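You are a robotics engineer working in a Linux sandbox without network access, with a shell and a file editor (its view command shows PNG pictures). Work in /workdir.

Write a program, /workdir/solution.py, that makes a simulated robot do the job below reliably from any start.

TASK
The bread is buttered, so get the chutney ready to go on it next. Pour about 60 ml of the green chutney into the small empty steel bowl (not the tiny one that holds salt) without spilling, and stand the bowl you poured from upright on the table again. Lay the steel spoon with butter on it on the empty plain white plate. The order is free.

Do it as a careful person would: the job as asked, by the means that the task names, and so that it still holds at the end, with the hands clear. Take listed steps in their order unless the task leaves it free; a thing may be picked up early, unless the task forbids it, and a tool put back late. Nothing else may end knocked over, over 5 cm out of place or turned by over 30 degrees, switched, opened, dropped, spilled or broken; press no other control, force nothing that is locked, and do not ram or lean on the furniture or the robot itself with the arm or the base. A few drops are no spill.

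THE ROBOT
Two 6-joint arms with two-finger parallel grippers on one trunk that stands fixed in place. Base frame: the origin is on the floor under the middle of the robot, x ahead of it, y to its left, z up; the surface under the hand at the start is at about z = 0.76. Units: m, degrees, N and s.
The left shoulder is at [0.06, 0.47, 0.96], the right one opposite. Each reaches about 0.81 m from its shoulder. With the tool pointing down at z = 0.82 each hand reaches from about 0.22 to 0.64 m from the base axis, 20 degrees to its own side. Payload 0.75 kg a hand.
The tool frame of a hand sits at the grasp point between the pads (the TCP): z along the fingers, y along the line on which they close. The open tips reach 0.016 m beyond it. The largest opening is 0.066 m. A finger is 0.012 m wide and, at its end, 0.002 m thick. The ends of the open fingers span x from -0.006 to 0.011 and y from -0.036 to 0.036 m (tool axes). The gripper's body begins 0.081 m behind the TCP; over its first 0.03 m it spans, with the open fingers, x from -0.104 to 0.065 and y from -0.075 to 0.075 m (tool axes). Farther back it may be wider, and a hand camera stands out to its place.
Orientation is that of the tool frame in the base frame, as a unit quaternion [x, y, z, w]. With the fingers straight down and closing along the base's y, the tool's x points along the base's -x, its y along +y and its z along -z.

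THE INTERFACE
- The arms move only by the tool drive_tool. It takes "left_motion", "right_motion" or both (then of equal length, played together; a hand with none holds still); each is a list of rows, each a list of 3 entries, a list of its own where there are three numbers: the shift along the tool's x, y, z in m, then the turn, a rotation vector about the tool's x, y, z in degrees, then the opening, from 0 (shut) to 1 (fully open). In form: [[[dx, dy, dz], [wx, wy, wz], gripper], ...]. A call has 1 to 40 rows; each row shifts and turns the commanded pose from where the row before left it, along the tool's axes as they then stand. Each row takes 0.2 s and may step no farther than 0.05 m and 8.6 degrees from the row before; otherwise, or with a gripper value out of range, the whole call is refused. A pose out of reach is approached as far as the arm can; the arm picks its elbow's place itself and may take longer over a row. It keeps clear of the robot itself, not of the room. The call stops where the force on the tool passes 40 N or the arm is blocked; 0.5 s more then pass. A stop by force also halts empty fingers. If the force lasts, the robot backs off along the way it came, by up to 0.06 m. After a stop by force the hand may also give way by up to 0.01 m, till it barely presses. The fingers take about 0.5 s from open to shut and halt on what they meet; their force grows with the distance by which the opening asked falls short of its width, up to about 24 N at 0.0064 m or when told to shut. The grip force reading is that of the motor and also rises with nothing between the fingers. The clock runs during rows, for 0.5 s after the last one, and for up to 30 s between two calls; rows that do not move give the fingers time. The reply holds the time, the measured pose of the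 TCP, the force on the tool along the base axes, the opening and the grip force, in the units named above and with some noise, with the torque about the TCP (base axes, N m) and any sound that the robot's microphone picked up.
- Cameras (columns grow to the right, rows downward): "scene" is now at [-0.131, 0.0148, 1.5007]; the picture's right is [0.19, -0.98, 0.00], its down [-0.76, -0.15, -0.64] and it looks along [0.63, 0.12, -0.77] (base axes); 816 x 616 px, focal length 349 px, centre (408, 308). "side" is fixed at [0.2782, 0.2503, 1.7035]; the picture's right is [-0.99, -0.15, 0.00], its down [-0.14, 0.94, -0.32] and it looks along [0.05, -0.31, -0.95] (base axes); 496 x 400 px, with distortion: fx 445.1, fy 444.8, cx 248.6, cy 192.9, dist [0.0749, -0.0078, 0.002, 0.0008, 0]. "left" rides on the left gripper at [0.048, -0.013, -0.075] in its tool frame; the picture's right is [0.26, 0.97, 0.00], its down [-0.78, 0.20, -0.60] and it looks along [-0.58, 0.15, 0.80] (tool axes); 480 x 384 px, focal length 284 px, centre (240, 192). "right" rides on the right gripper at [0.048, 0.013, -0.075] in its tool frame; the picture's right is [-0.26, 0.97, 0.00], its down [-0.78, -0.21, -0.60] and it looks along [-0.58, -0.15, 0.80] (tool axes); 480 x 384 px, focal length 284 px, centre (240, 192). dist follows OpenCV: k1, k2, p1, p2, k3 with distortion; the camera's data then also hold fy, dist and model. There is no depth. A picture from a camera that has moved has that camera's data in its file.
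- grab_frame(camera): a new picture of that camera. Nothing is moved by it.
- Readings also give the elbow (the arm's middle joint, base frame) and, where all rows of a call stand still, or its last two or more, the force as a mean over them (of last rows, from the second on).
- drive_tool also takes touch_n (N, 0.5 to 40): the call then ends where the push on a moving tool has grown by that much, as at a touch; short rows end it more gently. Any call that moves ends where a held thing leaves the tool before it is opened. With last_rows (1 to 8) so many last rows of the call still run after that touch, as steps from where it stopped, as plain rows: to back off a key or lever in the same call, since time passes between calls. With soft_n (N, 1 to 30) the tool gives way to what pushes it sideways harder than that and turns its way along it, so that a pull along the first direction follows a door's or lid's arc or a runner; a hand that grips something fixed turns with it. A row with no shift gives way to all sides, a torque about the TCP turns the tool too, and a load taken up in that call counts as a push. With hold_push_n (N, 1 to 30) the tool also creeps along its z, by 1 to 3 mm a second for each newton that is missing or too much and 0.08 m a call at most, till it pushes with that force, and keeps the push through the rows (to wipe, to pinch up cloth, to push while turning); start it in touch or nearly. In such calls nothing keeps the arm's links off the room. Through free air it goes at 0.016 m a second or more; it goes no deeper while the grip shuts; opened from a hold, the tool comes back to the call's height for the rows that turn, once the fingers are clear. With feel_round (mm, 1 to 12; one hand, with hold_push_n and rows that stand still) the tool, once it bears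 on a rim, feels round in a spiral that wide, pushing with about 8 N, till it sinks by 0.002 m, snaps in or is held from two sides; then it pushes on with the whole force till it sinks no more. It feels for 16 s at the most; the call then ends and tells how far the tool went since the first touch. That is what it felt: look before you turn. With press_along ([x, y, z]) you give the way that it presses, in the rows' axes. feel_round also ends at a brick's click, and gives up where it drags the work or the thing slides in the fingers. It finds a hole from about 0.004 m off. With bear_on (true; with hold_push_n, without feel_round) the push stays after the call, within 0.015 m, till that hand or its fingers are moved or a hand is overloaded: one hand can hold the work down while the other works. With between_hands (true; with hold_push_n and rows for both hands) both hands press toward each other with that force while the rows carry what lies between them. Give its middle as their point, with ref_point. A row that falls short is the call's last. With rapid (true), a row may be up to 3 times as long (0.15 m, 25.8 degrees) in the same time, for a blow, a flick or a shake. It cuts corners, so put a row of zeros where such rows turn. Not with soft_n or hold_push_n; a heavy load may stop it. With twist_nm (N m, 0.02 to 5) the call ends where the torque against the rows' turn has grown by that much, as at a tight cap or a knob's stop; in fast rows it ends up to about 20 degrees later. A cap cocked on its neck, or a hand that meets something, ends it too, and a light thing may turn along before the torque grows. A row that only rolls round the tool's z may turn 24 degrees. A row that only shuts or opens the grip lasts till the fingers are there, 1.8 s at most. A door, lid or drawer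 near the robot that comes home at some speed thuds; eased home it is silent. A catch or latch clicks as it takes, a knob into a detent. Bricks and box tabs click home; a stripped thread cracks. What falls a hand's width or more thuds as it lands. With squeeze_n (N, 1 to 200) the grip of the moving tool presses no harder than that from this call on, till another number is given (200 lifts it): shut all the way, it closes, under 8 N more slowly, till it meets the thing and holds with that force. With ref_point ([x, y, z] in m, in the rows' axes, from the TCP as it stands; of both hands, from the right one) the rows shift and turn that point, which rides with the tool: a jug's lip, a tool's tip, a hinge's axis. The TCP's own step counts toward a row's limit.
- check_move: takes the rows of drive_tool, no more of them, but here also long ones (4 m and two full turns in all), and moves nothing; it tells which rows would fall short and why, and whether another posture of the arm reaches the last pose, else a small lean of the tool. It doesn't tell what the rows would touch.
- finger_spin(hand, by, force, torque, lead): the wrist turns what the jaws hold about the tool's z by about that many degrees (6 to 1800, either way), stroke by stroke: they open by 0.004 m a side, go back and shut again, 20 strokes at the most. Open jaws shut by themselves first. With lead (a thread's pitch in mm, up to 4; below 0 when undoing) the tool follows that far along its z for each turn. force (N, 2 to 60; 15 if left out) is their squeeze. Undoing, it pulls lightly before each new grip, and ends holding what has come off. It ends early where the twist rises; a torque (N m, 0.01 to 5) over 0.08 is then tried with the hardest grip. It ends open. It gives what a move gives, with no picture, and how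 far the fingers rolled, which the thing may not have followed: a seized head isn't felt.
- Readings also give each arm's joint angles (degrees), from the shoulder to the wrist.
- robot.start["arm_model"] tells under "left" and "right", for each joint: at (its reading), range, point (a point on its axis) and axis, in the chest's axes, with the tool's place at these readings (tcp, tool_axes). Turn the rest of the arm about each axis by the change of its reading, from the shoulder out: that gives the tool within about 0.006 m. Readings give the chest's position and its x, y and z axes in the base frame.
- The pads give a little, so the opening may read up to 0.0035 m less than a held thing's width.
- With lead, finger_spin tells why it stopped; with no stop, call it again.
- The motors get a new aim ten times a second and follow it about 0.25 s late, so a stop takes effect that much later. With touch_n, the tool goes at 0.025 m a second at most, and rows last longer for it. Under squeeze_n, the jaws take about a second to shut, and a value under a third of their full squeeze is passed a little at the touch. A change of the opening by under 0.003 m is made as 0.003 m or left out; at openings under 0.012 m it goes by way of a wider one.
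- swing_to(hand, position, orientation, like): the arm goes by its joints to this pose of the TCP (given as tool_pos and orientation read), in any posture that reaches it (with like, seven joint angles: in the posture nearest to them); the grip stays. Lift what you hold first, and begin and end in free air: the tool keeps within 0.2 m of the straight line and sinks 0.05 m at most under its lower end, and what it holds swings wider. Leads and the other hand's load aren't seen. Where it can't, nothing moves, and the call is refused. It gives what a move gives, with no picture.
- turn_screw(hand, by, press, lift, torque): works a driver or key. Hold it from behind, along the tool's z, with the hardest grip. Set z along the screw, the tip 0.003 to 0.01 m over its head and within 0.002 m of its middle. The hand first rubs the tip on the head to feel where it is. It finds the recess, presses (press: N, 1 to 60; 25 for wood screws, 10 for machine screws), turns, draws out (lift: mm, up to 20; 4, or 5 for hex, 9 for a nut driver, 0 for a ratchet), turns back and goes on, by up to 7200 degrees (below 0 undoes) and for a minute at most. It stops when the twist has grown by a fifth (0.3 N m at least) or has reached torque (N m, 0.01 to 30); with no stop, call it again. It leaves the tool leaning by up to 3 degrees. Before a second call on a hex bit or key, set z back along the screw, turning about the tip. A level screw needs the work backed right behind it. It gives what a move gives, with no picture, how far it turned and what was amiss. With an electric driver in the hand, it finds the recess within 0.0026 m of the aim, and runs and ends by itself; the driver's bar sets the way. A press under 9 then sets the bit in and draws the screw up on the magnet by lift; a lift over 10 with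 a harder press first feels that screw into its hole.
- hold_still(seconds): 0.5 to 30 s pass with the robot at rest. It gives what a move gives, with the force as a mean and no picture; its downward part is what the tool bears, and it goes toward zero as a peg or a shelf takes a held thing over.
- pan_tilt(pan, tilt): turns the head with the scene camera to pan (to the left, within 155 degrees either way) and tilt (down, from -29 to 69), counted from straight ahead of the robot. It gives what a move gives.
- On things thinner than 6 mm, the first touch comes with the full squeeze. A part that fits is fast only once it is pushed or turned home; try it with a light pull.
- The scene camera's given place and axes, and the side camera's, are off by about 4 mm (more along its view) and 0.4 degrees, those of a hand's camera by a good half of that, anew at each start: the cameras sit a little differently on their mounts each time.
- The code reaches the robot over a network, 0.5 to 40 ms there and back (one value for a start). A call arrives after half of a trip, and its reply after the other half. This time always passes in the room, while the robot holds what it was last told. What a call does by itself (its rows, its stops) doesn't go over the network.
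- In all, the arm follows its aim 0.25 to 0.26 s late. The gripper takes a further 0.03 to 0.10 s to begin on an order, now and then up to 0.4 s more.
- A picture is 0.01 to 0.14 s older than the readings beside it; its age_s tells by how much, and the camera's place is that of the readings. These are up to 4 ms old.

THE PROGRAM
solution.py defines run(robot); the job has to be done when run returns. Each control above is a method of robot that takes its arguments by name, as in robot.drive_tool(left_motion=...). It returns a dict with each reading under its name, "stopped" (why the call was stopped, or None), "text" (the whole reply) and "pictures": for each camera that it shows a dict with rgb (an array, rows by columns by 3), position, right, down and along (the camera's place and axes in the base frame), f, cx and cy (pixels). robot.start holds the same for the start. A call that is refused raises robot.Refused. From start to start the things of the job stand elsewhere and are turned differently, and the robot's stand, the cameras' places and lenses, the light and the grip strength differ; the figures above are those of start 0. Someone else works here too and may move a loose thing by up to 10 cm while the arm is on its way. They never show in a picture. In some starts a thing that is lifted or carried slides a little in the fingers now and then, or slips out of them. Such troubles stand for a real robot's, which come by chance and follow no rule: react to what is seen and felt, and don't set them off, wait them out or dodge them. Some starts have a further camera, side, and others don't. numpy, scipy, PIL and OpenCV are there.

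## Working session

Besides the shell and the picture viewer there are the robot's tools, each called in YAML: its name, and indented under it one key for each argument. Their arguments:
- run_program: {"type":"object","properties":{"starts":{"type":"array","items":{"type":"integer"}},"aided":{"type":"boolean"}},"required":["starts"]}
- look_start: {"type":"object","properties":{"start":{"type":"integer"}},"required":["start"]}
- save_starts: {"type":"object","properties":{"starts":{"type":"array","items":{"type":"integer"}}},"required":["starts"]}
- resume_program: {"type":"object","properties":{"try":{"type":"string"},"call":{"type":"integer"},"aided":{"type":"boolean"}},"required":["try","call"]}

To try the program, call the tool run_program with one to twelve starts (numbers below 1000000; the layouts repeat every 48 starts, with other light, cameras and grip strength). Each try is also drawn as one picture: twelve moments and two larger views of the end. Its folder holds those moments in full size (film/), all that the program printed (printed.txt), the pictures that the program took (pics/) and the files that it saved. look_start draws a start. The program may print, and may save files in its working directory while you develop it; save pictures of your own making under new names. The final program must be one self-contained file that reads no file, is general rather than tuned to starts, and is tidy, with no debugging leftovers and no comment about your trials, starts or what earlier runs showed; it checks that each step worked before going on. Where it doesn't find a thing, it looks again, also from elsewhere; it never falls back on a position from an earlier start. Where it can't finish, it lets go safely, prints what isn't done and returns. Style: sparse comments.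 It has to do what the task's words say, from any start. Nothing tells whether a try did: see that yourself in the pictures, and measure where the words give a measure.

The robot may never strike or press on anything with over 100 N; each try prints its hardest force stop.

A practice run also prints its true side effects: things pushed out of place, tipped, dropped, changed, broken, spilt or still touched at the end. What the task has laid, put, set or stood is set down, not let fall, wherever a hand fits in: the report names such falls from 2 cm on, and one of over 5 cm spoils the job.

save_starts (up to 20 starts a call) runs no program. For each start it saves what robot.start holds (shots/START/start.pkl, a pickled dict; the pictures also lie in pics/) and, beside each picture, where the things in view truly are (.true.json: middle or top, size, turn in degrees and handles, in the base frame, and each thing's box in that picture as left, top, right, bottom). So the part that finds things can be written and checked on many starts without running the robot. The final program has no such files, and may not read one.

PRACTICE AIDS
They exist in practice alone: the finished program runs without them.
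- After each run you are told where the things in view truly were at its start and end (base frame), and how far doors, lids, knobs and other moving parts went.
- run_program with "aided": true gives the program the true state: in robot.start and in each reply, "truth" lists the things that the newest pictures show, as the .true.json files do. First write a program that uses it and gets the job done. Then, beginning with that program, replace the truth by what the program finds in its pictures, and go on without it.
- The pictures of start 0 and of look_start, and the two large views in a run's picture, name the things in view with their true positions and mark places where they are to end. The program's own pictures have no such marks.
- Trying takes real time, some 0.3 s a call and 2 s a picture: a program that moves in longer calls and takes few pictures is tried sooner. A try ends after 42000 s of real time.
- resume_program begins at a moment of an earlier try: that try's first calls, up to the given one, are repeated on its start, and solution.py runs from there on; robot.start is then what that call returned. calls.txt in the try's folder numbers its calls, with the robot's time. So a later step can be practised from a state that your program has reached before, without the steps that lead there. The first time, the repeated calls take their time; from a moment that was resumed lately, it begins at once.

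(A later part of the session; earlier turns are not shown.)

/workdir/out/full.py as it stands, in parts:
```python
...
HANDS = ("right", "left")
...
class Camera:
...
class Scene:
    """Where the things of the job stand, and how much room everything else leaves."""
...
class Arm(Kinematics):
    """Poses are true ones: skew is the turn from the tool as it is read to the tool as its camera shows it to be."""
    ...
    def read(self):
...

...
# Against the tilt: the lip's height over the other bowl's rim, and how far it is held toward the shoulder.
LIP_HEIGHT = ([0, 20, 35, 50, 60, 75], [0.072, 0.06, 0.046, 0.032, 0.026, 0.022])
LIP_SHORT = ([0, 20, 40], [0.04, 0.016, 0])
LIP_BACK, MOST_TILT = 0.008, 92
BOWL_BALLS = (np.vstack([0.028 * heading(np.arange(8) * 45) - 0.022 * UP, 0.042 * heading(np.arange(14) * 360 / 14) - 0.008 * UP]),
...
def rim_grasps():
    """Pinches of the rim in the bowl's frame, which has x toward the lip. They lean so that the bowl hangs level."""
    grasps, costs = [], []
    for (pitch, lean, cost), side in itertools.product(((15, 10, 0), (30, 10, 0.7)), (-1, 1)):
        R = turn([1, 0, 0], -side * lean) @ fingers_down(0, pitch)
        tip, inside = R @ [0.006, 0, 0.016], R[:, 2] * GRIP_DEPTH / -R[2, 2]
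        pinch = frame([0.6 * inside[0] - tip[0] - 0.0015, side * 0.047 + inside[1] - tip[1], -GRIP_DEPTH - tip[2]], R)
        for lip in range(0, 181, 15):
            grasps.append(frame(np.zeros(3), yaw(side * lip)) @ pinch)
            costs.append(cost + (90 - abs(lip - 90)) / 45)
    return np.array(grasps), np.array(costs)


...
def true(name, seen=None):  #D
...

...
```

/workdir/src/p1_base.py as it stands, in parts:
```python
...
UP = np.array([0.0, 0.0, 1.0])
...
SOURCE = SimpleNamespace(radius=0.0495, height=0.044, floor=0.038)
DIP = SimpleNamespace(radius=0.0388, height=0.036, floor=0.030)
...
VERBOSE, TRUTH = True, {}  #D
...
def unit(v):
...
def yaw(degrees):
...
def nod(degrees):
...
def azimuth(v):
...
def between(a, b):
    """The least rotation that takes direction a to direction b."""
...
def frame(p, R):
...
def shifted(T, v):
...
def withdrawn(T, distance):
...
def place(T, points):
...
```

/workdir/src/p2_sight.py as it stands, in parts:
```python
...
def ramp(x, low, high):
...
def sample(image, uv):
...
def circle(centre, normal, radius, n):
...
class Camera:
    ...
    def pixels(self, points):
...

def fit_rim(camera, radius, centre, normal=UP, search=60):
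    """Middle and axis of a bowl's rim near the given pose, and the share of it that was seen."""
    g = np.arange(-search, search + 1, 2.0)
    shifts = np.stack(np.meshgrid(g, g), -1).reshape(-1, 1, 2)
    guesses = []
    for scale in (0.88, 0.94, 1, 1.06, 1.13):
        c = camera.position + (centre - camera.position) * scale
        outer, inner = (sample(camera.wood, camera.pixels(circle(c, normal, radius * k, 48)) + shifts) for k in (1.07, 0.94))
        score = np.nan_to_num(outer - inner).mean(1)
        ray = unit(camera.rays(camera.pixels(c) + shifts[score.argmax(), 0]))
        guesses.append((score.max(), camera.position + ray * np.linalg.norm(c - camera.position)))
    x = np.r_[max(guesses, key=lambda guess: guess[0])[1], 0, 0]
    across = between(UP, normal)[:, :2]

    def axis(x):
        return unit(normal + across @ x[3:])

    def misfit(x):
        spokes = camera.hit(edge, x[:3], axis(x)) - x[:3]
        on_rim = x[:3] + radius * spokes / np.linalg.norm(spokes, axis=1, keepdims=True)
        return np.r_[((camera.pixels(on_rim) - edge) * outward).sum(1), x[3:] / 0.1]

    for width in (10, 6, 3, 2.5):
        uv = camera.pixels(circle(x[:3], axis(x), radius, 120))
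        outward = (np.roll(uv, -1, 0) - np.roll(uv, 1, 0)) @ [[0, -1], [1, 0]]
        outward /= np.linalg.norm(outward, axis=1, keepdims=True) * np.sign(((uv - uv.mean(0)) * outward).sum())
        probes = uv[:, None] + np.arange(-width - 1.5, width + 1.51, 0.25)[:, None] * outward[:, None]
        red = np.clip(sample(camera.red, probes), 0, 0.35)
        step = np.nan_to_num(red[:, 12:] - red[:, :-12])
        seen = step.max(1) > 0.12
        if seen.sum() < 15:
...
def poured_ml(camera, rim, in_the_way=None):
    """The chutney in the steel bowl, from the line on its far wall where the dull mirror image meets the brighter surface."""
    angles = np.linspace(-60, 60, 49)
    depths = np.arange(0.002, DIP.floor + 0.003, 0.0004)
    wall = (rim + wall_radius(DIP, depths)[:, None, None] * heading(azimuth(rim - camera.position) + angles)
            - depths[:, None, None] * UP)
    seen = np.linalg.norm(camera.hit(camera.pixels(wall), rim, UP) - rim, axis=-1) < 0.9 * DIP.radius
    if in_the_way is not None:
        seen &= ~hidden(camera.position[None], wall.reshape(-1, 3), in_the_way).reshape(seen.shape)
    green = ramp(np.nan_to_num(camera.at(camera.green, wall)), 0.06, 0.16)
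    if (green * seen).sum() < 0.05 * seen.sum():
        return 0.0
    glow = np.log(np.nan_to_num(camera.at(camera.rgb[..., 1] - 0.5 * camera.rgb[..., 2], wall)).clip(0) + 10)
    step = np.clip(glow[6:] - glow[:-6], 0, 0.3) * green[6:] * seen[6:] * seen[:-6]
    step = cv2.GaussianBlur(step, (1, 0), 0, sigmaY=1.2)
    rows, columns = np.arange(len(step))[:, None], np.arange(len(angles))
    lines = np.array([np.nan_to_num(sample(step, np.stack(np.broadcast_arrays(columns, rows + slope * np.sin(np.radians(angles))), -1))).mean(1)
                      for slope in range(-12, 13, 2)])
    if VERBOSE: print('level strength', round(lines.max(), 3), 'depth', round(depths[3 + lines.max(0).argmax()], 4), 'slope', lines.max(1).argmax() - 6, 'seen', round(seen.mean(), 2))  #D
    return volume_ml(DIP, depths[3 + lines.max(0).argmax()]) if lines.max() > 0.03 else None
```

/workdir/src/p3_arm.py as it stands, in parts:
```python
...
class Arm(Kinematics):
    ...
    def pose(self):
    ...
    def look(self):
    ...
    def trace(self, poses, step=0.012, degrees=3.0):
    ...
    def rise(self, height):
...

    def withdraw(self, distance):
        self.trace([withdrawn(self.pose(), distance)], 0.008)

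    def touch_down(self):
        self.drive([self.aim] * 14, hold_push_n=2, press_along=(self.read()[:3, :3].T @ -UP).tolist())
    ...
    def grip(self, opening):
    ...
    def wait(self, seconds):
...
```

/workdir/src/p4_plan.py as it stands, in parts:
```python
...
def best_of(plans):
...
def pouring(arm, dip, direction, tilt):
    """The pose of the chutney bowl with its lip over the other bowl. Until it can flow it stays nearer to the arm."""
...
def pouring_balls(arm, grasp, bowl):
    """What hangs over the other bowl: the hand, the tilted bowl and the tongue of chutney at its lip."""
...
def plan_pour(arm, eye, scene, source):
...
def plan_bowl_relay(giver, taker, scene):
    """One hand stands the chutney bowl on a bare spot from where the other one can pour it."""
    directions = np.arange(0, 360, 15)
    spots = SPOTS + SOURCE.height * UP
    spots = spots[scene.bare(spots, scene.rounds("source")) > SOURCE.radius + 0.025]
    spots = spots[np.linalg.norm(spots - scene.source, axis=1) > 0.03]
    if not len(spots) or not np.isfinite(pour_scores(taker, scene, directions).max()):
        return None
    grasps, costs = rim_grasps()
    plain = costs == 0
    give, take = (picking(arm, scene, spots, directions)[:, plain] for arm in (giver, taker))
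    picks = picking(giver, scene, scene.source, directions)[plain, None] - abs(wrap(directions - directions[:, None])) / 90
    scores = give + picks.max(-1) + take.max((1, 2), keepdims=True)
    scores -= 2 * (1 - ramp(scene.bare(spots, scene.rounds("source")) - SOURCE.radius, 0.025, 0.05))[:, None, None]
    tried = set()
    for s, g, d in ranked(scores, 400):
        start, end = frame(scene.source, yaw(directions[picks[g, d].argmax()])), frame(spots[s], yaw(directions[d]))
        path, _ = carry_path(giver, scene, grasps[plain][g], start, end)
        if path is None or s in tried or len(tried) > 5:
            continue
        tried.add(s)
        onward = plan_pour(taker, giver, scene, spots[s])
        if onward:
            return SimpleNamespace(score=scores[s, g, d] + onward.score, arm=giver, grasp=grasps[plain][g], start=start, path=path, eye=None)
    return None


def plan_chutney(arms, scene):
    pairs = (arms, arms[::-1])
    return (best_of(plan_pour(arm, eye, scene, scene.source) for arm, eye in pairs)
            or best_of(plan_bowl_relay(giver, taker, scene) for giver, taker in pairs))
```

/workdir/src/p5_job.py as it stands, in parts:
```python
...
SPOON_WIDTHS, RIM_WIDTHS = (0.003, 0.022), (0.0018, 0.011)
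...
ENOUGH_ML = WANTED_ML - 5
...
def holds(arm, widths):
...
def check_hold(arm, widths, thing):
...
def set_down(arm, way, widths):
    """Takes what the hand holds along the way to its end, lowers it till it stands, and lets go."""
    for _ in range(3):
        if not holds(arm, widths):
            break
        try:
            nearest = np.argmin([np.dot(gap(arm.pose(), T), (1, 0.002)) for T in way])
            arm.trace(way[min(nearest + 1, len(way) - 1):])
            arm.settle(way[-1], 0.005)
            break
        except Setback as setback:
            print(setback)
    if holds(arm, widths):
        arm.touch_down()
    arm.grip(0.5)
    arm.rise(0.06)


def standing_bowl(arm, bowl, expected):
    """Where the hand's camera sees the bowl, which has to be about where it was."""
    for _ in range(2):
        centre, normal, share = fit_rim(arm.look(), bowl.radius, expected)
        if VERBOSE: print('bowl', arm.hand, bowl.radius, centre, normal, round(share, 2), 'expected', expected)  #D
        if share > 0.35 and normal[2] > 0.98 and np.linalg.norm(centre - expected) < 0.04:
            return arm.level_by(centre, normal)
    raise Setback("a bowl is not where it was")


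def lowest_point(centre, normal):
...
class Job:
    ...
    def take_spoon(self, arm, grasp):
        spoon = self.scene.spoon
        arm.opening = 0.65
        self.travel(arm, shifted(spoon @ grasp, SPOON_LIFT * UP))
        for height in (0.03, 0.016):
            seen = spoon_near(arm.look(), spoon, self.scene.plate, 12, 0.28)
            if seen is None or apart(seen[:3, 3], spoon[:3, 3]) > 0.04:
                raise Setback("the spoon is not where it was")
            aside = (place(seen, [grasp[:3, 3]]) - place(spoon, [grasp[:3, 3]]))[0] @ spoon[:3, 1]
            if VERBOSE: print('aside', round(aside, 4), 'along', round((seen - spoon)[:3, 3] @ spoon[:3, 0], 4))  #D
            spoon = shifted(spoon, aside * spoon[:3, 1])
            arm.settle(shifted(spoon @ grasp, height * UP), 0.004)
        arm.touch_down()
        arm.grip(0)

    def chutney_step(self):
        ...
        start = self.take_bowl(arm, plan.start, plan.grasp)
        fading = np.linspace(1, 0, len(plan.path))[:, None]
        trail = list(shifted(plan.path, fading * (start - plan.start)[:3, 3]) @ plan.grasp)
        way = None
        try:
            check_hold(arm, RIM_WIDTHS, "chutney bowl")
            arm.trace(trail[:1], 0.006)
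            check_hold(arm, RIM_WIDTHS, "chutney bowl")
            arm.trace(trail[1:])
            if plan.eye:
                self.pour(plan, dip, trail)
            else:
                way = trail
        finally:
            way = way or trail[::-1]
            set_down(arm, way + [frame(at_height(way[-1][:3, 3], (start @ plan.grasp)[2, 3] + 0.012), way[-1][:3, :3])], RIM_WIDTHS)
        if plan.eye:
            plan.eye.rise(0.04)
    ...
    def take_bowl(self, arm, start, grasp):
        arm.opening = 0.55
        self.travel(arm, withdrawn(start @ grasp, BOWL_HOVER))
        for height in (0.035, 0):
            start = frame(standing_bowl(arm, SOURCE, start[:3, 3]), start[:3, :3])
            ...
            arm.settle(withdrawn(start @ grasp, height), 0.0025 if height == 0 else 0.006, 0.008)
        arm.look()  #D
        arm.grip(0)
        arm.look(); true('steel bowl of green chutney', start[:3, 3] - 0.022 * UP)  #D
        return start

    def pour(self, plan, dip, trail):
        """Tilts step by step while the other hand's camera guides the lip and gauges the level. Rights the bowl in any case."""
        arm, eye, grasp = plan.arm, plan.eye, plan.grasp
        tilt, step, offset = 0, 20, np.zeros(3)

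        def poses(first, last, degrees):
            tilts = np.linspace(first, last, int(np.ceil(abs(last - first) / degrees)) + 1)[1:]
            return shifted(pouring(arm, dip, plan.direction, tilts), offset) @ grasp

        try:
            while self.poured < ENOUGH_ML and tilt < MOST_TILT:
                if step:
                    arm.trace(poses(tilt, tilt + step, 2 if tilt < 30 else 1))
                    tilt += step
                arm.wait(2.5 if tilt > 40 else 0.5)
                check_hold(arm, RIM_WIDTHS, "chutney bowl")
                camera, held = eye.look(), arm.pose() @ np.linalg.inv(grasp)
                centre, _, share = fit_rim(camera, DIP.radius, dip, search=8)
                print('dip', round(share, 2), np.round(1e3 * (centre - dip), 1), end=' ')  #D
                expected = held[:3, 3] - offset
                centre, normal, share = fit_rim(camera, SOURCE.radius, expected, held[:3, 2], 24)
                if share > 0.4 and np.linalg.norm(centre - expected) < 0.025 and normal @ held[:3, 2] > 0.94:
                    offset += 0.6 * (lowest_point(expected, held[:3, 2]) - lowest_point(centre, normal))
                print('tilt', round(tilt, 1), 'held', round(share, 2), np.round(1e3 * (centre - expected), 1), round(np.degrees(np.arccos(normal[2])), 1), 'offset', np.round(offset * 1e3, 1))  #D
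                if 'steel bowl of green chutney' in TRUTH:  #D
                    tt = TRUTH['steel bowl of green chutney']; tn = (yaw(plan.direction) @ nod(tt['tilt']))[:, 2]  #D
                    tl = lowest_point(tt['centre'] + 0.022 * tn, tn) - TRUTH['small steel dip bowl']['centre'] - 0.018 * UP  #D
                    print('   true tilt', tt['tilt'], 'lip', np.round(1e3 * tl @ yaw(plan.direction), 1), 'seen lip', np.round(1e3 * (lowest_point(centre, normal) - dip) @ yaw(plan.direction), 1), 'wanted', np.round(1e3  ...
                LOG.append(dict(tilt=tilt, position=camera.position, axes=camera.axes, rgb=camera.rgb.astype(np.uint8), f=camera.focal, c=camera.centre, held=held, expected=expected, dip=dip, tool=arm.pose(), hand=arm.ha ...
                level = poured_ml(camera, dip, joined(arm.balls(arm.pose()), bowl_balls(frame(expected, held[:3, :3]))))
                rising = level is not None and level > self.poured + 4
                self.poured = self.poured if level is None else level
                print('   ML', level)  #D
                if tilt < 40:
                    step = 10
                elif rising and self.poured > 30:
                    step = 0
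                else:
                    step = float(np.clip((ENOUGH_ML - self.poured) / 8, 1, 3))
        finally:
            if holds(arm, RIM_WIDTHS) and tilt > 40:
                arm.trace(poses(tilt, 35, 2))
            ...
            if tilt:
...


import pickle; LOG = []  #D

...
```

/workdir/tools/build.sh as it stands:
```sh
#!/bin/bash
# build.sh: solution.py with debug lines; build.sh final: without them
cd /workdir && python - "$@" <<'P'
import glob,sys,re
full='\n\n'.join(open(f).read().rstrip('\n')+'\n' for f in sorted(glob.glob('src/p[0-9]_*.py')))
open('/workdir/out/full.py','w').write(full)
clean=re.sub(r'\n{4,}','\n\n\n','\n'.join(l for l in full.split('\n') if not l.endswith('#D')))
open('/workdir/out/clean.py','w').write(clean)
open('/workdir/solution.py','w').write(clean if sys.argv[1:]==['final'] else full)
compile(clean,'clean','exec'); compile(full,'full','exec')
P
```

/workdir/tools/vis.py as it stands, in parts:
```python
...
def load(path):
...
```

```bash
cd /workdir && cat > tools/scenes.py <<'E'
import sys,json,time,glob,pickle,os,copy; sys.path[:0]=['/workdir/tools','/workdir/out']
from full import *; import full; full.VERBOSE=False
from vis import load
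np.set_printoptions(precision=3,suppress=True,linewidth=200)
class Fake: pass
def things(s):
    d=json.load(open(f'/workdir/shots/{s}/pics/000_scene.true.json')); d=d.get('things',d)
    return {t['name']:t for t in d}
def raw(s):
    f=f'/workdir/out/scene{s}.pkl'
    if not os.path.exists(f):
        S=Scene(Camera(load(f'/workdir/runs/010_start{s}/pics/005_scene' if s<12 else f'/workdir/shots/{s}/pics/000_scene')))
        S.top.camera=None
        pickle.dump(S,open(f,'wb'))
    return pickle.load(open(f,'rb'))
def table(s): return tuple(things(s)['plank table']['top'][:2])
def get(s):
    rb=Fake(); rb.start=pickle.load(open(f'/workdir/shots/{s}/start.pkl','rb'))
    S=raw(s)
    if s>=12:
        same=[k for k in range(12) if table(k)==table(s)]
        if same: S.layers=raw(same[0]).layers
        else: print('(own layers)',end=' ')
    return [Arm(rb,h) for h in HANDS],S
E
python - <<'E'
p='src/p4_plan.py'; s=open(p).read()
s=s.replace('((15, 10, 0), (30, 10, 0.7))','((15, 10, 0), (30, 10, 0.5), (42, 10, 1.5))')
s=s.replace('LIP_HEIGHT = ([0, 20, 35, 50, 60, 75], [0.072, 0.06, 0.046, 0.032, 0.026, 0.022])','LIP_HEIGHT = ([0, 20, 35, 50, 60, 72, 95], [0.072, 0.06, 0.046, 0.033, 0.027, 0.024, 0.03])')
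s=s.replace('LIP_BACK, MOST_TILT = 0.008, 92','LIP_BACK, MOST_TILT = 0.008, 88')
open(p,'w').write(s)
E
bash tools/build.sh; cd tools; time python t_pour.py
```

```text
0 [ 0.48 -0.19] [0.55 0.  ] right -5.6 [-2.7 -0.9 -0.6 -1.4 35. ] dir 150 pick 165 q75 [  56.   58.   67. -110.   65.   91.] view -75 35 0.24 1.3
1 [ 0.46 -0.17] [0.6  0.03] right -8.9 [-4.9 -1.9 -0.8 -1.4 60. ] dir 150 pick 165 q75 [  50.   63.   56. -121.   48.   80.] view -75 33 0.29 0.5
2 [ 0.44 -0.17] [ 0.58 -0.01] right -6.7 [-3.1 -1.9 -0.3 -1.4 36. ] dir 165 pick 135 q75 [  48.   59.   71. -132.   61.  119.] view -60 35 0.24 1.1
3 [ 0.49 -0.25] [ 0.49 -0.01] right -4.2 [-1.1 -0.8 -0.6 -1.7 10. ] dir 150 pick 120 q75 [ 62.  52.  74. -93.  75. 101.] view -90 35 0.24 1.9
4 [ 0.42 -0.15] [0.54 0.01] right -5.4 [-2.7 -1.  -0.4 -1.4 35. ] dir 150 pick 120 q75 [  57.   57.   68. -110.   66.   91.] view -75 35 0.24 3.1
5 [ 0.53 -0.27] [ 0.6  -0.01] right -7.9 [-4.  -1.8 -0.8 -1.4 60. ] dir 150 pick 90 q75 [  48.   57.   67. -128.   50.   88.] view -75 33 0.29 1.1
6 [ 0.45 -0.21] [ 0.49 -0.08] right -3.3 [-0.5 -0.6 -0.8 -1.4 39. ] dir 135 pick 135 q75 [ 55.  42.  74. -49.  70. -68.] view -90 33 0.29 1.7
7 [ 0.47 -0.3 ] [ 0.56 -0.14] right -2.9 [-0.  -0.7 -0.8 -1.4 13. ] dir 135 pick 135 q75 [ 49.  46.  77. -67.  69. -61.] view -90 33 0.29 1.1
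8 [ 0.51 -0.27] [0.51 0.  ] right -5.0 [-2.3 -1.  -0.3 -1.4 35. ] dir 150 pick 105 q75 [  59.   54.   75. -110.   69.   94.] view -75 35 0.24 1.8
9 [ 0.48 -0.27] [ 0.48 -0.04] right -3.8 [-0.7 -0.8 -0.3 -2.  10. ] dir 150 pick 150 q75 [ 62.  49.  82. -95.  75. 105.] view -75 35 0.24 1.9
10 [ 0.5  -0.32] [ 0.54 -0.06] right -4.6 [-1.2 -1.  -0.8 -1.7 10. ] dir 150 pick 105 q75 [ 55.  50.  79. -99.  70. 104.] view -90 33 0.29 1.7
11 [ 0.46 -0.28] [0.56 0.03] right -8.0 [-4.1 -1.9 -0.6 -1.4 60. ] dir 150 pick 90 q75 [  54.   58.   65. -121.   54.   83.] view -75 35 0.24 1.0
(own layers) 12 [ 0.5  -0.18] [0.59 0.01] right -8.1 [-3.8 -1.3 -1.3 -1.7 60. ] dir 150 pick 165 q75 [  50.   59.   63. -124.   50.   84.] view -90 32 0.35 0.7
13 [ 0.47 -0.26] [ 0.52 -0.02] right -4.2 [-0.9 -1.  -0.3 -2.  10. ] dir 150 pick 150 q75 [ 59.  54.  70. -94.  72.  99.] view -75 35 0.24 1.6
(own layers) 14 [ 0.48 -0.29] [0.61 0.09] relay right [ 0.52 -0.    0.83] -7.9 3.0
15 [ 0.53 -0.14] [0.53 0.  ] right -4.4 [-2.1 -0.6 -0.4 -1.4 35. ] dir 150 pick 150 q75 [  57.   56.   72. -110.   67.   93.] view -75 35 0.24 1.1
(own layers) 16 [ 0.55 -0.24] [0.58 0.  ] right -7.0 [-3.3 -1.2 -0.8 -1.7 60. ] dir 150 pick 150 q75 [  50.   56.   69. -126.   52.   87.] view -90 33 0.29 0.9
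17 [ 0.43 -0.24] [0.46 0.02] right -4.0 [-0.8 -1.1 -0.3 -1.7 10. ] dir 165 pick 165 q75 [  64.   49.   81. -103.   65.  106.] view -75 35 0.24 2.1
18 [ 0.46 -0.15] [0.54 0.13] relay right [ 0.48 -0.    0.83] -4.6 4.5
19 [ 0.53 -0.22] [0.54 0.03] right -6.1 [-3.3 -1.1 -0.3 -1.4 60. ] dir 150 pick 165 q75 [  55.   56.   70. -121.   56.   85.] view -75 35 0.24 1.1
20 [ 0.44 -0.27] [0.57 0.07] right -15.6 [-5.8 -2.8 -3.4 -3.6 73. ] dir 300 pick -105 q75 [ 40.  64.  52. 119.  48. -77.] view -120 55 0.3 0.5
21 [ 0.49 -0.14] [0.52 0.06] right -6.2 [-3.6 -0.9 -0.3 -1.4 59. ] dir 150 pick 150 q75 [  57.   54.   64. -108.   46.   60.] view -75 35 0.24 0.9
(own layers) 22 [ 0.53 -0.22] [0.5  0.03] right -6.0 [-2.6 -1.7 -0.3 -1.4 35. ] dir 165 pick 105 q75 [  58.   52.   80. -124.   60.  103.] view -60 35 0.24 1.9
23 [ 0.49 -0.15] [0.56 0.09] relay right [ 0.48 -0.02  0.83] -5.1 4.5
24 [ 0.49 -0.21] [0.58 0.  ] right -6.6 [-3.5 -1.4 -0.3 -1.4 61. ] dir 165 pick 180 q75 [  45.   59.   73. -150.   57.  118.] view -60 35 0.24 1.0
25 [ 0.53 -0.19] [0.54 0.16] relay right [ 0.48 -0.    0.83] -5.5 5.4
26 [ 0.46 -0.07] [0.56 0.06] left -6.7 [-2.1 -1.7 -0.8 -2.1 47. ] dir 225 pick -135 q75 [-53.  52.  71.  98.  68. -72.] view 90 33 0.29 1.7
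27 [ 0.53 -0.24] [0.54 0.05] right -7.5 [-4.  -1.8 -0.3 -1.4 60. ] dir 150 pick 105 q75 [  56.   58.   65. -119.   56.   82.] view -75 35 0.24 1.0
(own layers) 28 [ 0.55 -0.27] [0.59 0.03] right -9.9 [-5.2 -2.6 -0.8 -1.4 60. ] dir 150 pick 90 q75 [  51.   61.   58. -121.   50.   81.] view -75 33 0.29 0.6
(own layers) 29 [ 0.53 -0.18] [0.58 0.01] right -9.4 [-5.4 -1.8 -0.8 -1.4 60. ] dir 135 pick 105 q75 [  54.   63.   55. -107.   64.   71.] view -90 33 0.29 0.9
(own layers) 30 [ 0.56 -0.14] [0.61 0.07] relay right [ 0.5  -0.02  0.87] -9.1 2.7
31 [ 0.43 -0.22] [0.54 0.05] right -7.9 [-4.3 -1.9 -0.3 -1.4 60. ] dir 150 pick 105 q75 [  56.   59.   62. -118.   55.   80.] view -75 35 0.24 0.8
32 [ 0.46 -0.27] [0.54 0.13] relay right [ 0.48 -0.    0.83] -4.8 4.9
(own layers) 33 [ 0.56 -0.26] [ 0.59 -0.06] right -5.4 [-2.1 -0.8 -0.8 -1.7 35. ] dir 150 pick 105 q75 [  48.   53.   78. -119.   62.   99.] view -90 33 0.29 1.5
34 [ 0.48 -0.13] [0.5 0.1] right -7.6 [-4.7 -1.2 -0.3 -1.4 59. ] dir 150 pick 150 q75 [  61.   60.   52. -100.   48.   51.] view -75 35 0.24 0.7
35 [ 0.42 -0.25] [ 0.46 -0.12] right -3.1 [-0.4 -0.8 -0.3 -1.7 11. ] dir 165 pick 165 q75 [  56.   39.  113. -118.   73.  144.] view -75 35 0.24 1.5
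real	1m4.411s
user	0m54.489s
sys	0m4.988s
```

```bash
cd /workdir && python - <<'E'
p='src/p4_plan.py'; s=open(p).read()
s=s.replace('''    return (best_of(plan_pour(arm, eye, scene, scene.source) for arm, eye in pairs)
            or best_of(plan_bowl_relay(giver, taker, scene) for giver, taker in pairs))''','''    direct = best_of(plan_pour(arm, eye, scene, scene.source) for arm, eye in pairs)
    if direct and direct.score > -9:
        return direct
    return best_of([direct] + [plan_bowl_relay(giver, taker, scene) for giver, taker in pairs])''')
s=s.replace('score=scores[s, g, d] + onward.score, arm=giver','score=scores[s, g, d] + onward.score - 2, arm=giver')
open(p,'w').write(s)

p='src/p2_sight.py'; s=open(p).read()
s=s.replace('def fit_rim(camera, radius, centre, normal=UP, search=60):','def fit_rim(camera, bowl, centre, normal=UP, search=60):')
s=s.replace('''    g = np.arange(-search, search + 1, 2.0)
''','''    g, radius = np.arange(-search, search + 1, 2.0), bowl.radius
    filling = ramp(camera.green, 0.06, 0.16) * (bowl is SOURCE)
''')
s=s.replace('''        score = np.nan_to_num(outer - inner).mean(1)
''','''        score = np.nan_to_num(outer - inner).mean(1)
        score += 0.5 * np.nan_to_num(sample(filling, camera.pixels(circle(c, normal, radius * 0.7, 16)) + shifts)).mean(1)
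''')
s=s.replace('for width in (10, 6, 3, 2.5):','for width in (12, 8, 5, 3, 2.5):')
s=s.replace('depths = np.arange(0.002, DIP.floor + 0.003, 0.0004)','depths = np.arange(0.004, DIP.floor + 0.003, 0.0004)')
open(p,'w').write(s)

p='src/p5_job.py'; s=open(p).read()
s=s.replace('fit_rim(arm.look(), bowl.radius, expected)','fit_rim(arm.look(), bowl, expected)')
a=s.index('    def pour(self'); b=s.index('import pickle; LOG')
s=s[:a]+'''    def pour(self, plan, dip, trail):
        """Tilts step by step while the other hand's camera guides the lip and gauges the level. Rights the bowl in any case."""
        arm, eye, grasp = plan.arm, plan.eye, plan.grasp
        tilt, step = 0, 22

        def poses(first, last, degrees):
            tilts = np.linspace(first, last, int(np.ceil(abs(last - first) / degrees)) + 1)
            return pouring(arm, dip, plan.direction, tilts[min(1, len(tilts) - 1):]) @ grasp

        try:
            while self.poured < ENOUGH_ML and tilt < MOST_TILT:
                arm.trace(poses(tilt, tilt + step, 2 if tilt < 30 else 1))
                tilt += step
                arm.wait(2.5 if tilt > 40 else 0.5)
                check_hold(arm, RIM_WIDTHS, "chutney bowl")
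                camera, held = eye.look(), arm.pose() @ np.linalg.inv(grasp)
                centre, _, share = fit_rim(camera, DIP, dip, search=8)
                print('TILT', round(tilt, 1), 'dip', round(share, 2), np.round(1e3 * (centre - dip), 1), end=' ')  #D
                LOG.append(dict(tilt=tilt, position=camera.position, axes=camera.axes, rgb=camera.rgb.astype(np.uint8), f=camera.focal, c=camera.centre, held=held, grasp=grasp, dip=dip, tool=arm.pose(), hand=arm.hand, direction=plan.direction, truth=dict(TRUTH), time=arm.reading['time_s']))  #D
                centre, normal, share = fit_rim(camera, SOURCE, held[:3, 3], held[:3, 2], 50 if tilt < 40 else 20)
                print('held', round(share, 2), np.round(1e3 * (centre - held[:3, 3]), 1), round(np.degrees(np.arccos(normal[2])), 1), 'turned', round(np.degrees(np.arccos(min(1, normal @ held[:3, 2]))), 1))  #D
                if 'steel bowl of green chutney' in TRUTH:  #D
                    tt = TRUTH['steel bowl of green chutney']; tn = (yaw(azimuth(normal)) @ nod(tt['tilt']))[:, 2]  #D
                    tl = lowest_point(tt['centre'] + 0.022 * tn, tn) - TRUTH['small steel dip bowl']['centre'] - 0.018 * UP  #D
                    print('   true tilt', tt['tilt'], 'lip', np.round(1e3 * tl @ yaw(plan.direction), 1), 'seen lip', np.round(1e3 * (lowest_point(centre, normal) - dip) @ yaw(plan.direction), 1), 'wanted', np.round(1e3 * (place(pouring(arm, dip, plan.direction, tilt), [[SOURCE.radius, 0, 0]])[0] - dip) @ yaw(plan.direction), 1))  #D
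                if share > 0.35 and np.linalg.norm(centre - held[:3, 3]) < 0.04 and normal @ held[:3, 2] > 0.93:
                    if tilt <= 40:
                        held = frame(centre, between(held[:3, 2], unit(0.3 * held[:3, 2] + 0.7 * normal)) @ held[:3, :3])
                    held = shifted(held, (0.8 if tilt <= 40 else 0.4) * (lowest_point(centre, normal) - lowest_point(held[:3, 3], held[:3, 2])))
                    grasp = np.linalg.inv(held) @ arm.pose()
                level = poured_ml(camera, dip, pouring_balls(arm, grasp, held))
                rising = level is not None and level > self.poured + 4
                self.poured = self.poured if level is None else level
                print('   ML', level)  #D
                if tilt < 40:
                    step = 9
                elif rising and self.poured > 30:
                    step = 0
                else:
                    step = float(np.clip((ENOUGH_ML - self.poured) / 8, 1, 3))
        finally:
            if holds(arm, RIM_WIDTHS) and tilt > 40:
                arm.trace(poses(tilt, 38, 2))
                arm.wait(6)
                tilt = 38
                camera = eye.look(); print('AFTER', poured_ml(camera, dip))  #D
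                LOG.append(dict(LOG[-1], tilt=38, rgb=camera.rgb.astype(np.uint8), held=arm.pose() @ np.linalg.inv(grasp), tool=arm.pose()))  #D
                pickle.dump(LOG, open('log.pkl', 'wb'))  #D
            if tilt:
                trail += list(poses(0, tilt, 3))


'''+s[b:]
s=s.replace('''    arm.grip(0.5)
    arm.rise(0.06)
''','''    arm.grip(0.5)
    arm.trace([shifted(withdrawn(arm.pose(), 0.02), 0.01 * UP), shifted(withdrawn(arm.pose(), 0.03), 0.04 * UP)], 0.008)
''')
s=s.replace('''        arm.look()  #D
        arm.grip(0)
        arm.look(); true('steel bowl of green chutney', start[:3, 3] - 0.022 * UP)  #D
''','''        arm.grip(0)
''')
s=s.replace('''            arm.trace(trail[1:])
''','''            arm.look(); true('steel bowl of green chutney', (arm.pose() @ np.linalg.inv(plan.grasp))[:3, 3] - 0.022 * UP)  #D
            arm.trace(trail[1:])
''')
open(p,'w').write(s)
p='src/p3_arm.py'; s=open(p).read()
s=s.replace('''
    def withdraw(self, distance):
        self.trace([withdrawn(self.pose(), distance)], 0.008)
''','')
open(p,'w').write(s)
E
cat >> src/p5_job.py <<'E'
    print('\n' * 3 + '.' * 1500)  #D
E
bash tools/build.sh
```

```text
(no output)
```

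run_program:
  starts: [1,6,7]
  aided: true

```text
start 1: the program ran to its end; ended at 139 s after 59 calls; force stops 4, the hardest at 40 N; side effects: dip bowl was pushed out of place; picture: runs/017_start1/film.png
truly, at the start (base frame, m): steel bowl of green chutney middle [0.464, -0.169, 0.782], turned -2.0 degrees; small steel dip bowl middle [0.605, 0.033, 0.778], turned 0.0 degrees; plank table top [0.47, -0.05, 0.76], turned -90.0 degrees; steel butter spoon middle [0.303, -0.181, 0.766], turned 77.0 degrees; side plate middle [0.36, 0.215, 0.77], turned -90.0 degrees; butter-smeared bread slice middle [0.312, 0.017, 0.786]; bread slice middle [0.298, 0.012, 0.773]; speckled side plate middle [0.296, 0.01, 0.769], turned -90.0 degrees; tomato ketchup bottle flip lid middle [0.675, -0.3, 0.96], turned to -0.0 degrees (shut 0.0, open 150.0); tomato slice middle [0.358, 0.393, 0.774], turned -15.0 degrees; tiny steel salt bowl middle [0.652, -0.205, 0.774], turned -90.0 degrees; tomato ketchup bottle middle [0.675, -0.3, 0.858], turned -98.0 degrees; tomato slice middle [0.295, 0.41, 0.767], turned 33.0 degrees; tomato slice middle [0.364, 0.402, 0.767], turned -7.0 degrees; lunch box lid middle [0.53, -0.473, 0.827], turned to -0.0 degrees (shut 0.0, open 105.0)
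truly, at the end (base frame, m): steel bowl of green chutney middle [0.668, -0.028, 0.782], turned -29.0 degrees; small steel dip bowl middle [0.591, 0.064, 0.778], turned -41.0 degrees; plank table top [0.47, -0.05, 0.76], turned -90.0 degrees; steel butter spoon middle [0.336, 0.197, 0.777], turned 71.0 degrees; side plate middle [0.36, 0.215, 0.77], turned -90.0 degrees; tomato slice middle [0.325, 0.463, 0.768], turned 171.0 degrees; cucumber slice middle [0.316, 0.517, 0.767], turned 151.0 degrees; cucumber slice middle [0.358, 0.504, 0.771], turned 170.0 degrees; tomato slice middle [0.295, 0.41, 0.767], turned 33.0 degrees; steel plate of salad slices middle [0.34, 0.455, 0.769], turned -90.0 degrees; tomato slice middle [0.358, 0.393, 0.774], turned -15.0 degrees; cucumber slice middle [0.364, 0.513, 0.766], turned -95.0 degrees; tomato slice middle [0.364, 0.402, 0.767], turned -7.0 degrees; cucumber slice middle [0.399, 0.479, 0.766], turned 156.0 degrees; lunch box lid middle [0.53, -0.473, 0.827], turned to -0.0 degrees (shut 0.0, open 105.0); boiled potato slice middle [0.366, 0.648, 0.768], turned 171.0 degrees
truly, parts that move: tomato ketchup bottle flip lid turns from 0 (shut) to 150 (open) degrees: -0 at the start, -0 to -0 on the way, -0 at the end; lunch box lid turns from 0 (shut) to 105 (open) degrees: -0 at the start, -0 to -0 on the way, -0 at the end; sandwich press lid turns from 0 (shut) to 100 (open) degrees: -0 at the start, -0 to -0 on the way, -0 at the end; dial turns from 0 (shut) to 355 (open) degrees: 0 at the start, 0 to 0 on the way, 0 at the end
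2.]
   true small steel dip bowl [0.591, 0.064, 0.778] tilt 0 yaw -41.0 [-5. -6. 18.]
no hand can pour from where the bowls stand
round 0.0495 0.74 [ 0.662 -0.034  0.804]
round 0.0388 0.82 [0.586 0.058 0.796]
round 0.0993 0.52 [0.36  0.214 0.78 ]
spoon score 0.83 [0.338 0.194 0.769] 70
spoon score 0.88 [0.331 0.195 0.778] 72.0
   true steel bowl of green chutney [0.668, -0.028, 0.782] tilt 0 yaw -29.0 [-6. -6. 22.]
   true small steel dip bowl [0.591, 0.064, 0.778] tilt 0 yaw -41.0 [-5. -6. 18.]
no hand can pour from where the bowls stand
round 0.0495 0.75 [ 0.662 -0.032  0.804]
round 0.0388 0.82 [0.586 0.058 0.796]
round 0.0993 0.52 [0.36  0.214 0.78 ]
spoon score 0.83 [0.338 0.194 0.769] 70
spoon score 0.88 [0.331 0.195 0.778] 72.0
   true steel bowl of green chutney [0.668, -0.028, 0.782] tilt 0 yaw -29.0 [-6. -4. 22.]
   true small steel dip bowl [0.591, 0.064, 0.778] tilt 0 yaw -41.0 [-5. -6. 18.]
no hand can pour from where the bowls stand
Not done: the chutney is not poured



.........................................................................................................................................................................................................................................................................................................................................................................................................................................................................................................................................................................................................................................................................................................................................................................................................................................................................................................................................................................................................................................................................................................................................................................................................................................................................................................................................................................................................................................................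...................................................................................................

start 6: the program ran to its end; ended at 233 s after 132 calls; force stops 0; side effects: none; picture: runs/017_start6/film.png
truly, at the start (base frame, m): steel bowl of green chutney middle [0.451, -0.208, 0.782], turned 168.0 degrees; small steel dip bowl middle [0.498, -0.074, 0.778], turned 105.0 degrees; plank table top [0.47, -0.1, 0.76], turned -90.0 degrees; steel butter spoon middle [0.303, -0.231, 0.766], turned 77.0 degrees; side plate middle [0.36, 0.165, 0.77], turned -90.0 degrees; butter-smeared bread slice middle [0.312, -0.033, 0.786]; bread slice middle [0.298, -0.038, 0.773]; speckled side plate middle [0.296, -0.04, 0.769], turned -90.0 degrees; tomato slice middle [0.358, 0.343, 0.774], turned -15.0 degrees; tomato ketchup bottle flip lid middle [0.675, -0.35, 0.96], turned to -0.0 degrees (shut 0.0, open 150.0); tomato slice middle [0.364, 0.352, 0.767], turned -7.0 degrees; tomato slice middle [0.295, 0.36, 0.767], turned 33.0 degrees; steel plate of salad slices middle [0.34, 0.405, 0.769], turned -90.0 degrees; tomato slice middle [0.325, 0.413, 0.768], turned 171.0 degrees; tomato ketchup bottle middle [0.675, -0.35, 0.858], turned -98.0 degrees; tiny steel salt bowl middle [0.652, -0.255, 0.774], turned -90.0 degrees
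truly, at the end (base frame, m): steel bowl of green chutney middle [0.447, -0.202, 0.782], turned -176.0 degrees; small steel dip bowl middle [0.498, -0.074, 0.778], turned 105.0 degrees; plank table top [0.47, -0.1, 0.76], turned -90.0 degrees; steel butter spoon middle [0.356, 0.156, 0.778], turned 61.0 degrees; side plate middle [0.36, 0.165, 0.77], turned -90.0 degrees; cucumber slice middle [0.316, 0.467, 0.767], turned 151.0 degrees; cucumber slice middle [0.358, 0.454, 0.771], turned 170.0 degrees; tomato slice middle [0.325, 0.413, 0.768], turned 171.0 degrees; cucumber slice middle [0.364, 0.463, 0.766], turned -95.0 degrees; steel plate of salad slices middle [0.34, 0.405, 0.769], turned -90.0 degrees; tomato slice middle [0.295, 0.36, 0.767], turned 33.0 degrees; cucumber slice middle [0.399, 0.429, 0.766], turned 156.0 degrees; tomato slice middle [0.358, 0.343, 0.774], turned -15.0 degrees; tomato slice middle [0.364, 0.352, 0.767], turned -7.0 degrees; boiled potato slice middle [0.366, 0.598, 0.768], turned 171.0 degrees; lunch box lid middle [0.53, -0.523, 0.827], turned to -0.0 degrees (shut 0.0, open 105.0)
truly, parts that move: tomato ketchup bottle flip lid turns from 0 (shut) to 150 (open) degrees: -0 at the start, -0 to -0 on the way, -0 at the end; lunch box lid turns from 0 (shut) to 105 (open) degrees: -0 at the start, -0 to -0 on the way, -0 at the end; sandwich press lid turns from 0 (shut) to 100 (open) degrees: -0 at the start, -0 to -0 on the way, -0 at the end
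.7 right 9 miss [-0.2 -1.6  2.5] q [  16.   25.   98.   35.   68. -139.] lead [-0.2 -1.5 -0.9 -0.7 -0.1  0.9] F 9 w 0.0331
   t 218.5 left 6 miss [-0.8  0.6 -3. ] q [ -35.   24.  109. -131.   35.  -85.] lead [ 0.5 -1.1 -1.   0.2 -0.7 -0.2] F 9 w 0.066
   resync [-0.4  0.   0.   0.1  0.   0. ]
   t 225.8 left 34 miss [-2.   1.7  2.3] q [  1. -26. 112.  -1.  90.   1.] lead [-0.5 -0.1 -0.1  1.3  0.1 -1. ] F 11 w 0.066
   resync [0.5 0.  0.  0.  0.  0.5]
   t 231.6 right 26 miss [ 0.8 -3.8  2.7] q [ -1. -25. 112.   0.  90.  -1.] lead [ 0.6 -0.9  0.3 -1.1 -0.1  1.2] F 14 w 0.066
round 0.0495 0.81 [ 0.44  -0.204  0.804]
round 0.0388 0.88 [ 0.494 -0.078  0.796]
round 0.0993 0.57 [0.356 0.162 0.78 ]
spoon score 0.96 [0.362 0.156 0.769] 60
spoon score 1.03 [0.355 0.153 0.778] 61.99999999999999
   true steel bowl of green chutney [0.447, -0.202, 0.782] tilt 0 yaw -176.0 [-7. -2. 22.]
   true small steel dip bowl [0.498, -0.074, 0.778] tilt 0 yaw 105.0 [-4. -4. 18.]
Done: about 56 ml poured.



.........................................................................................................................................................................................................................................................................................................................................................................................................................................................................................................................................................................................................................................................................................................................................................................................................................................................................................................................................................................................................................................................................................................................................................................................................................................................................................................................................................................................................................................................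...................................................................................................

start 7: the program ran to its end; ended at 179 s after 94 calls; force stops 0; side effects: spilled 9 ml or g; something was spilt; picture: runs/017_start7/film.png
truly, at the start (base frame, m): steel bowl of green chutney middle [0.472, -0.294, 0.782], turned -70.0 degrees; small steel dip bowl middle [0.565, -0.132, 0.778], turned 75.0 degrees; plank table top [0.47, -0.1, 0.76], turned -90.0 degrees; steel butter spoon middle [0.303, -0.231, 0.766], turned 77.0 degrees; side plate middle [0.36, 0.165, 0.77], turned -90.0 degrees; butter-smeared bread slice middle [0.312, -0.033, 0.786]; bread slice middle [0.298, -0.038, 0.773]; speckled side plate middle [0.296, -0.041, 0.769], turned -90.0 degrees; tomato ketchup bottle flip lid middle [0.675, -0.35, 0.96], turned to -0.0 degrees (shut 0.0, open 150.0); tomato slice middle [0.358, 0.343, 0.774], turned -15.0 degrees; lunch box lid middle [0.53, -0.523, 0.827], turned to -0.0 degrees (shut 0.0, open 105.0); tomato ketchup bottle middle [0.675, -0.35, 0.858], turned -98.0 degrees; tomato slice middle [0.364, 0.352, 0.767], turned -7.0 degrees; tomato slice middle [0.295, 0.36, 0.767], turned 33.0 degrees; tiny steel salt bowl middle [0.652, -0.255, 0.774], turned -90.0 degrees; block of soft butter middle [0.635, 0.261, 0.777]
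truly, at the end (base frame, m): steel bowl of green chutney middle [0.476, -0.291, 0.782], turned -67.0 degrees; small steel dip bowl middle [0.565, -0.132, 0.778], turned 75.0 degrees; plank table top [0.47, -0.1, 0.76], turned -90.0 degrees; steel butter spoon middle [0.356, 0.149, 0.777], turned 69.0 degrees; side plate middle [0.36, 0.165, 0.77], turned -90.0 degrees; cucumber slice middle [0.316, 0.466, 0.767], turned 151.0 degrees; cucumber slice middle [0.358, 0.454, 0.771], turned 170.0 degrees; tomato slice middle [0.325, 0.413, 0.768], turned 171.0 degrees; cucumber slice middle [0.364, 0.463, 0.766], turned -95.0 degrees; steel plate of salad slices middle [0.34, 0.405, 0.769], turned -90.0 degrees; cucumber slice middle [0.399, 0.428, 0.766], turned 156.0 degrees; tomato slice middle [0.295, 0.36, 0.767], turned 33.0 degrees; tomato slice middle [0.358, 0.343, 0.774], turned -15.0 degrees; boiled potato slice middle [0.366, 0.598, 0.768], turned 171.0 degrees; tomato slice middle [0.364, 0.352, 0.767], turned -7.0 degrees; lunch box lid middle [0.53, -0.523, 0.827], turned to -0.0 degrees (shut 0.0, open 105.0)
truly, parts that move: tomato ketchup bottle flip lid turns from 0 (shut) to 150 (open) degrees: -0 at the start, -0 to -0 on the way, -0 at the end; lunch box lid turns from 0 (shut) to 105 (open) degrees: -0 at the start, -0 to -0 on the way, -0 at the end; sandwich press lid turns from 0 (shut) to 100 (open) degrees: -0 at the start, -0 to -0 on the way, -0 at the end; dial turns from 0 (shut) to 355 (open) degrees: 0 at the start, 0 to 0 on the way, 0 at the end
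0.1 -0.7 -1.   0.7  0.7] F 17 w 0.0034
   t 163.2 right 9 miss [-1.1 -1.8  3.8] q [  12.   16.  107.   21.   56. -137.] lead [-0.1 -1.  -0.7 -1.3 -0.   1.1] F 10 w 0.0335
   t 165.0 left 6 miss [ 2.3  1.8 -7.7] q [ -36.   37.   85. -119.   28. -101.] lead [ 0.4 -1.8 -0.7  0.7 -0.2 -0.5] F 9 w 0.0661
   resync [-0.7  0.   0.   0.4  0.  -0.4]
   t 171.8 left 31 miss [-0.8  3.7  1.9] q [  2. -25. 112.  -1.  90.   2.] lead [-0.5 -0.6  0.1  1.3  0.2 -1.2] F 15 w 0.0661
   t 177.5 right 26 miss [ 0.6 -3.5  3.7] q [ -1. -25. 112.  -0.  90.  -0.] lead [ 0.6 -0.5  0.5 -1.2 -0.1  1.2] F 13 w 0.0661
round 0.0495 0.75 [ 0.468 -0.292  0.804]
round 0.0388 0.89 [ 0.556 -0.134  0.796]
round 0.0993 0.64 [0.354 0.162 0.78 ]
spoon score 0.97 [0.358 0.15  0.769] 70
spoon score 0.98 [0.351 0.147 0.778] 70.0
   true steel bowl of green chutney [0.476, -0.291, 0.782] tilt 0 yaw -67.0 [-8. -1. 22.]
   true small steel dip bowl [0.565, -0.132, 0.778] tilt 0 yaw 75.0 [-9. -2. 18.]
Done: about 58 ml poured.



.........................................................................................................................................................................................................................................................................................................................................................................................................................................................................................................................................................................................................................................................................................................................................................................................................................................................................................................................................................................................................................................................................................................................................................................................................................................................................................................................................................................................................................................................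...................................................................................................
```

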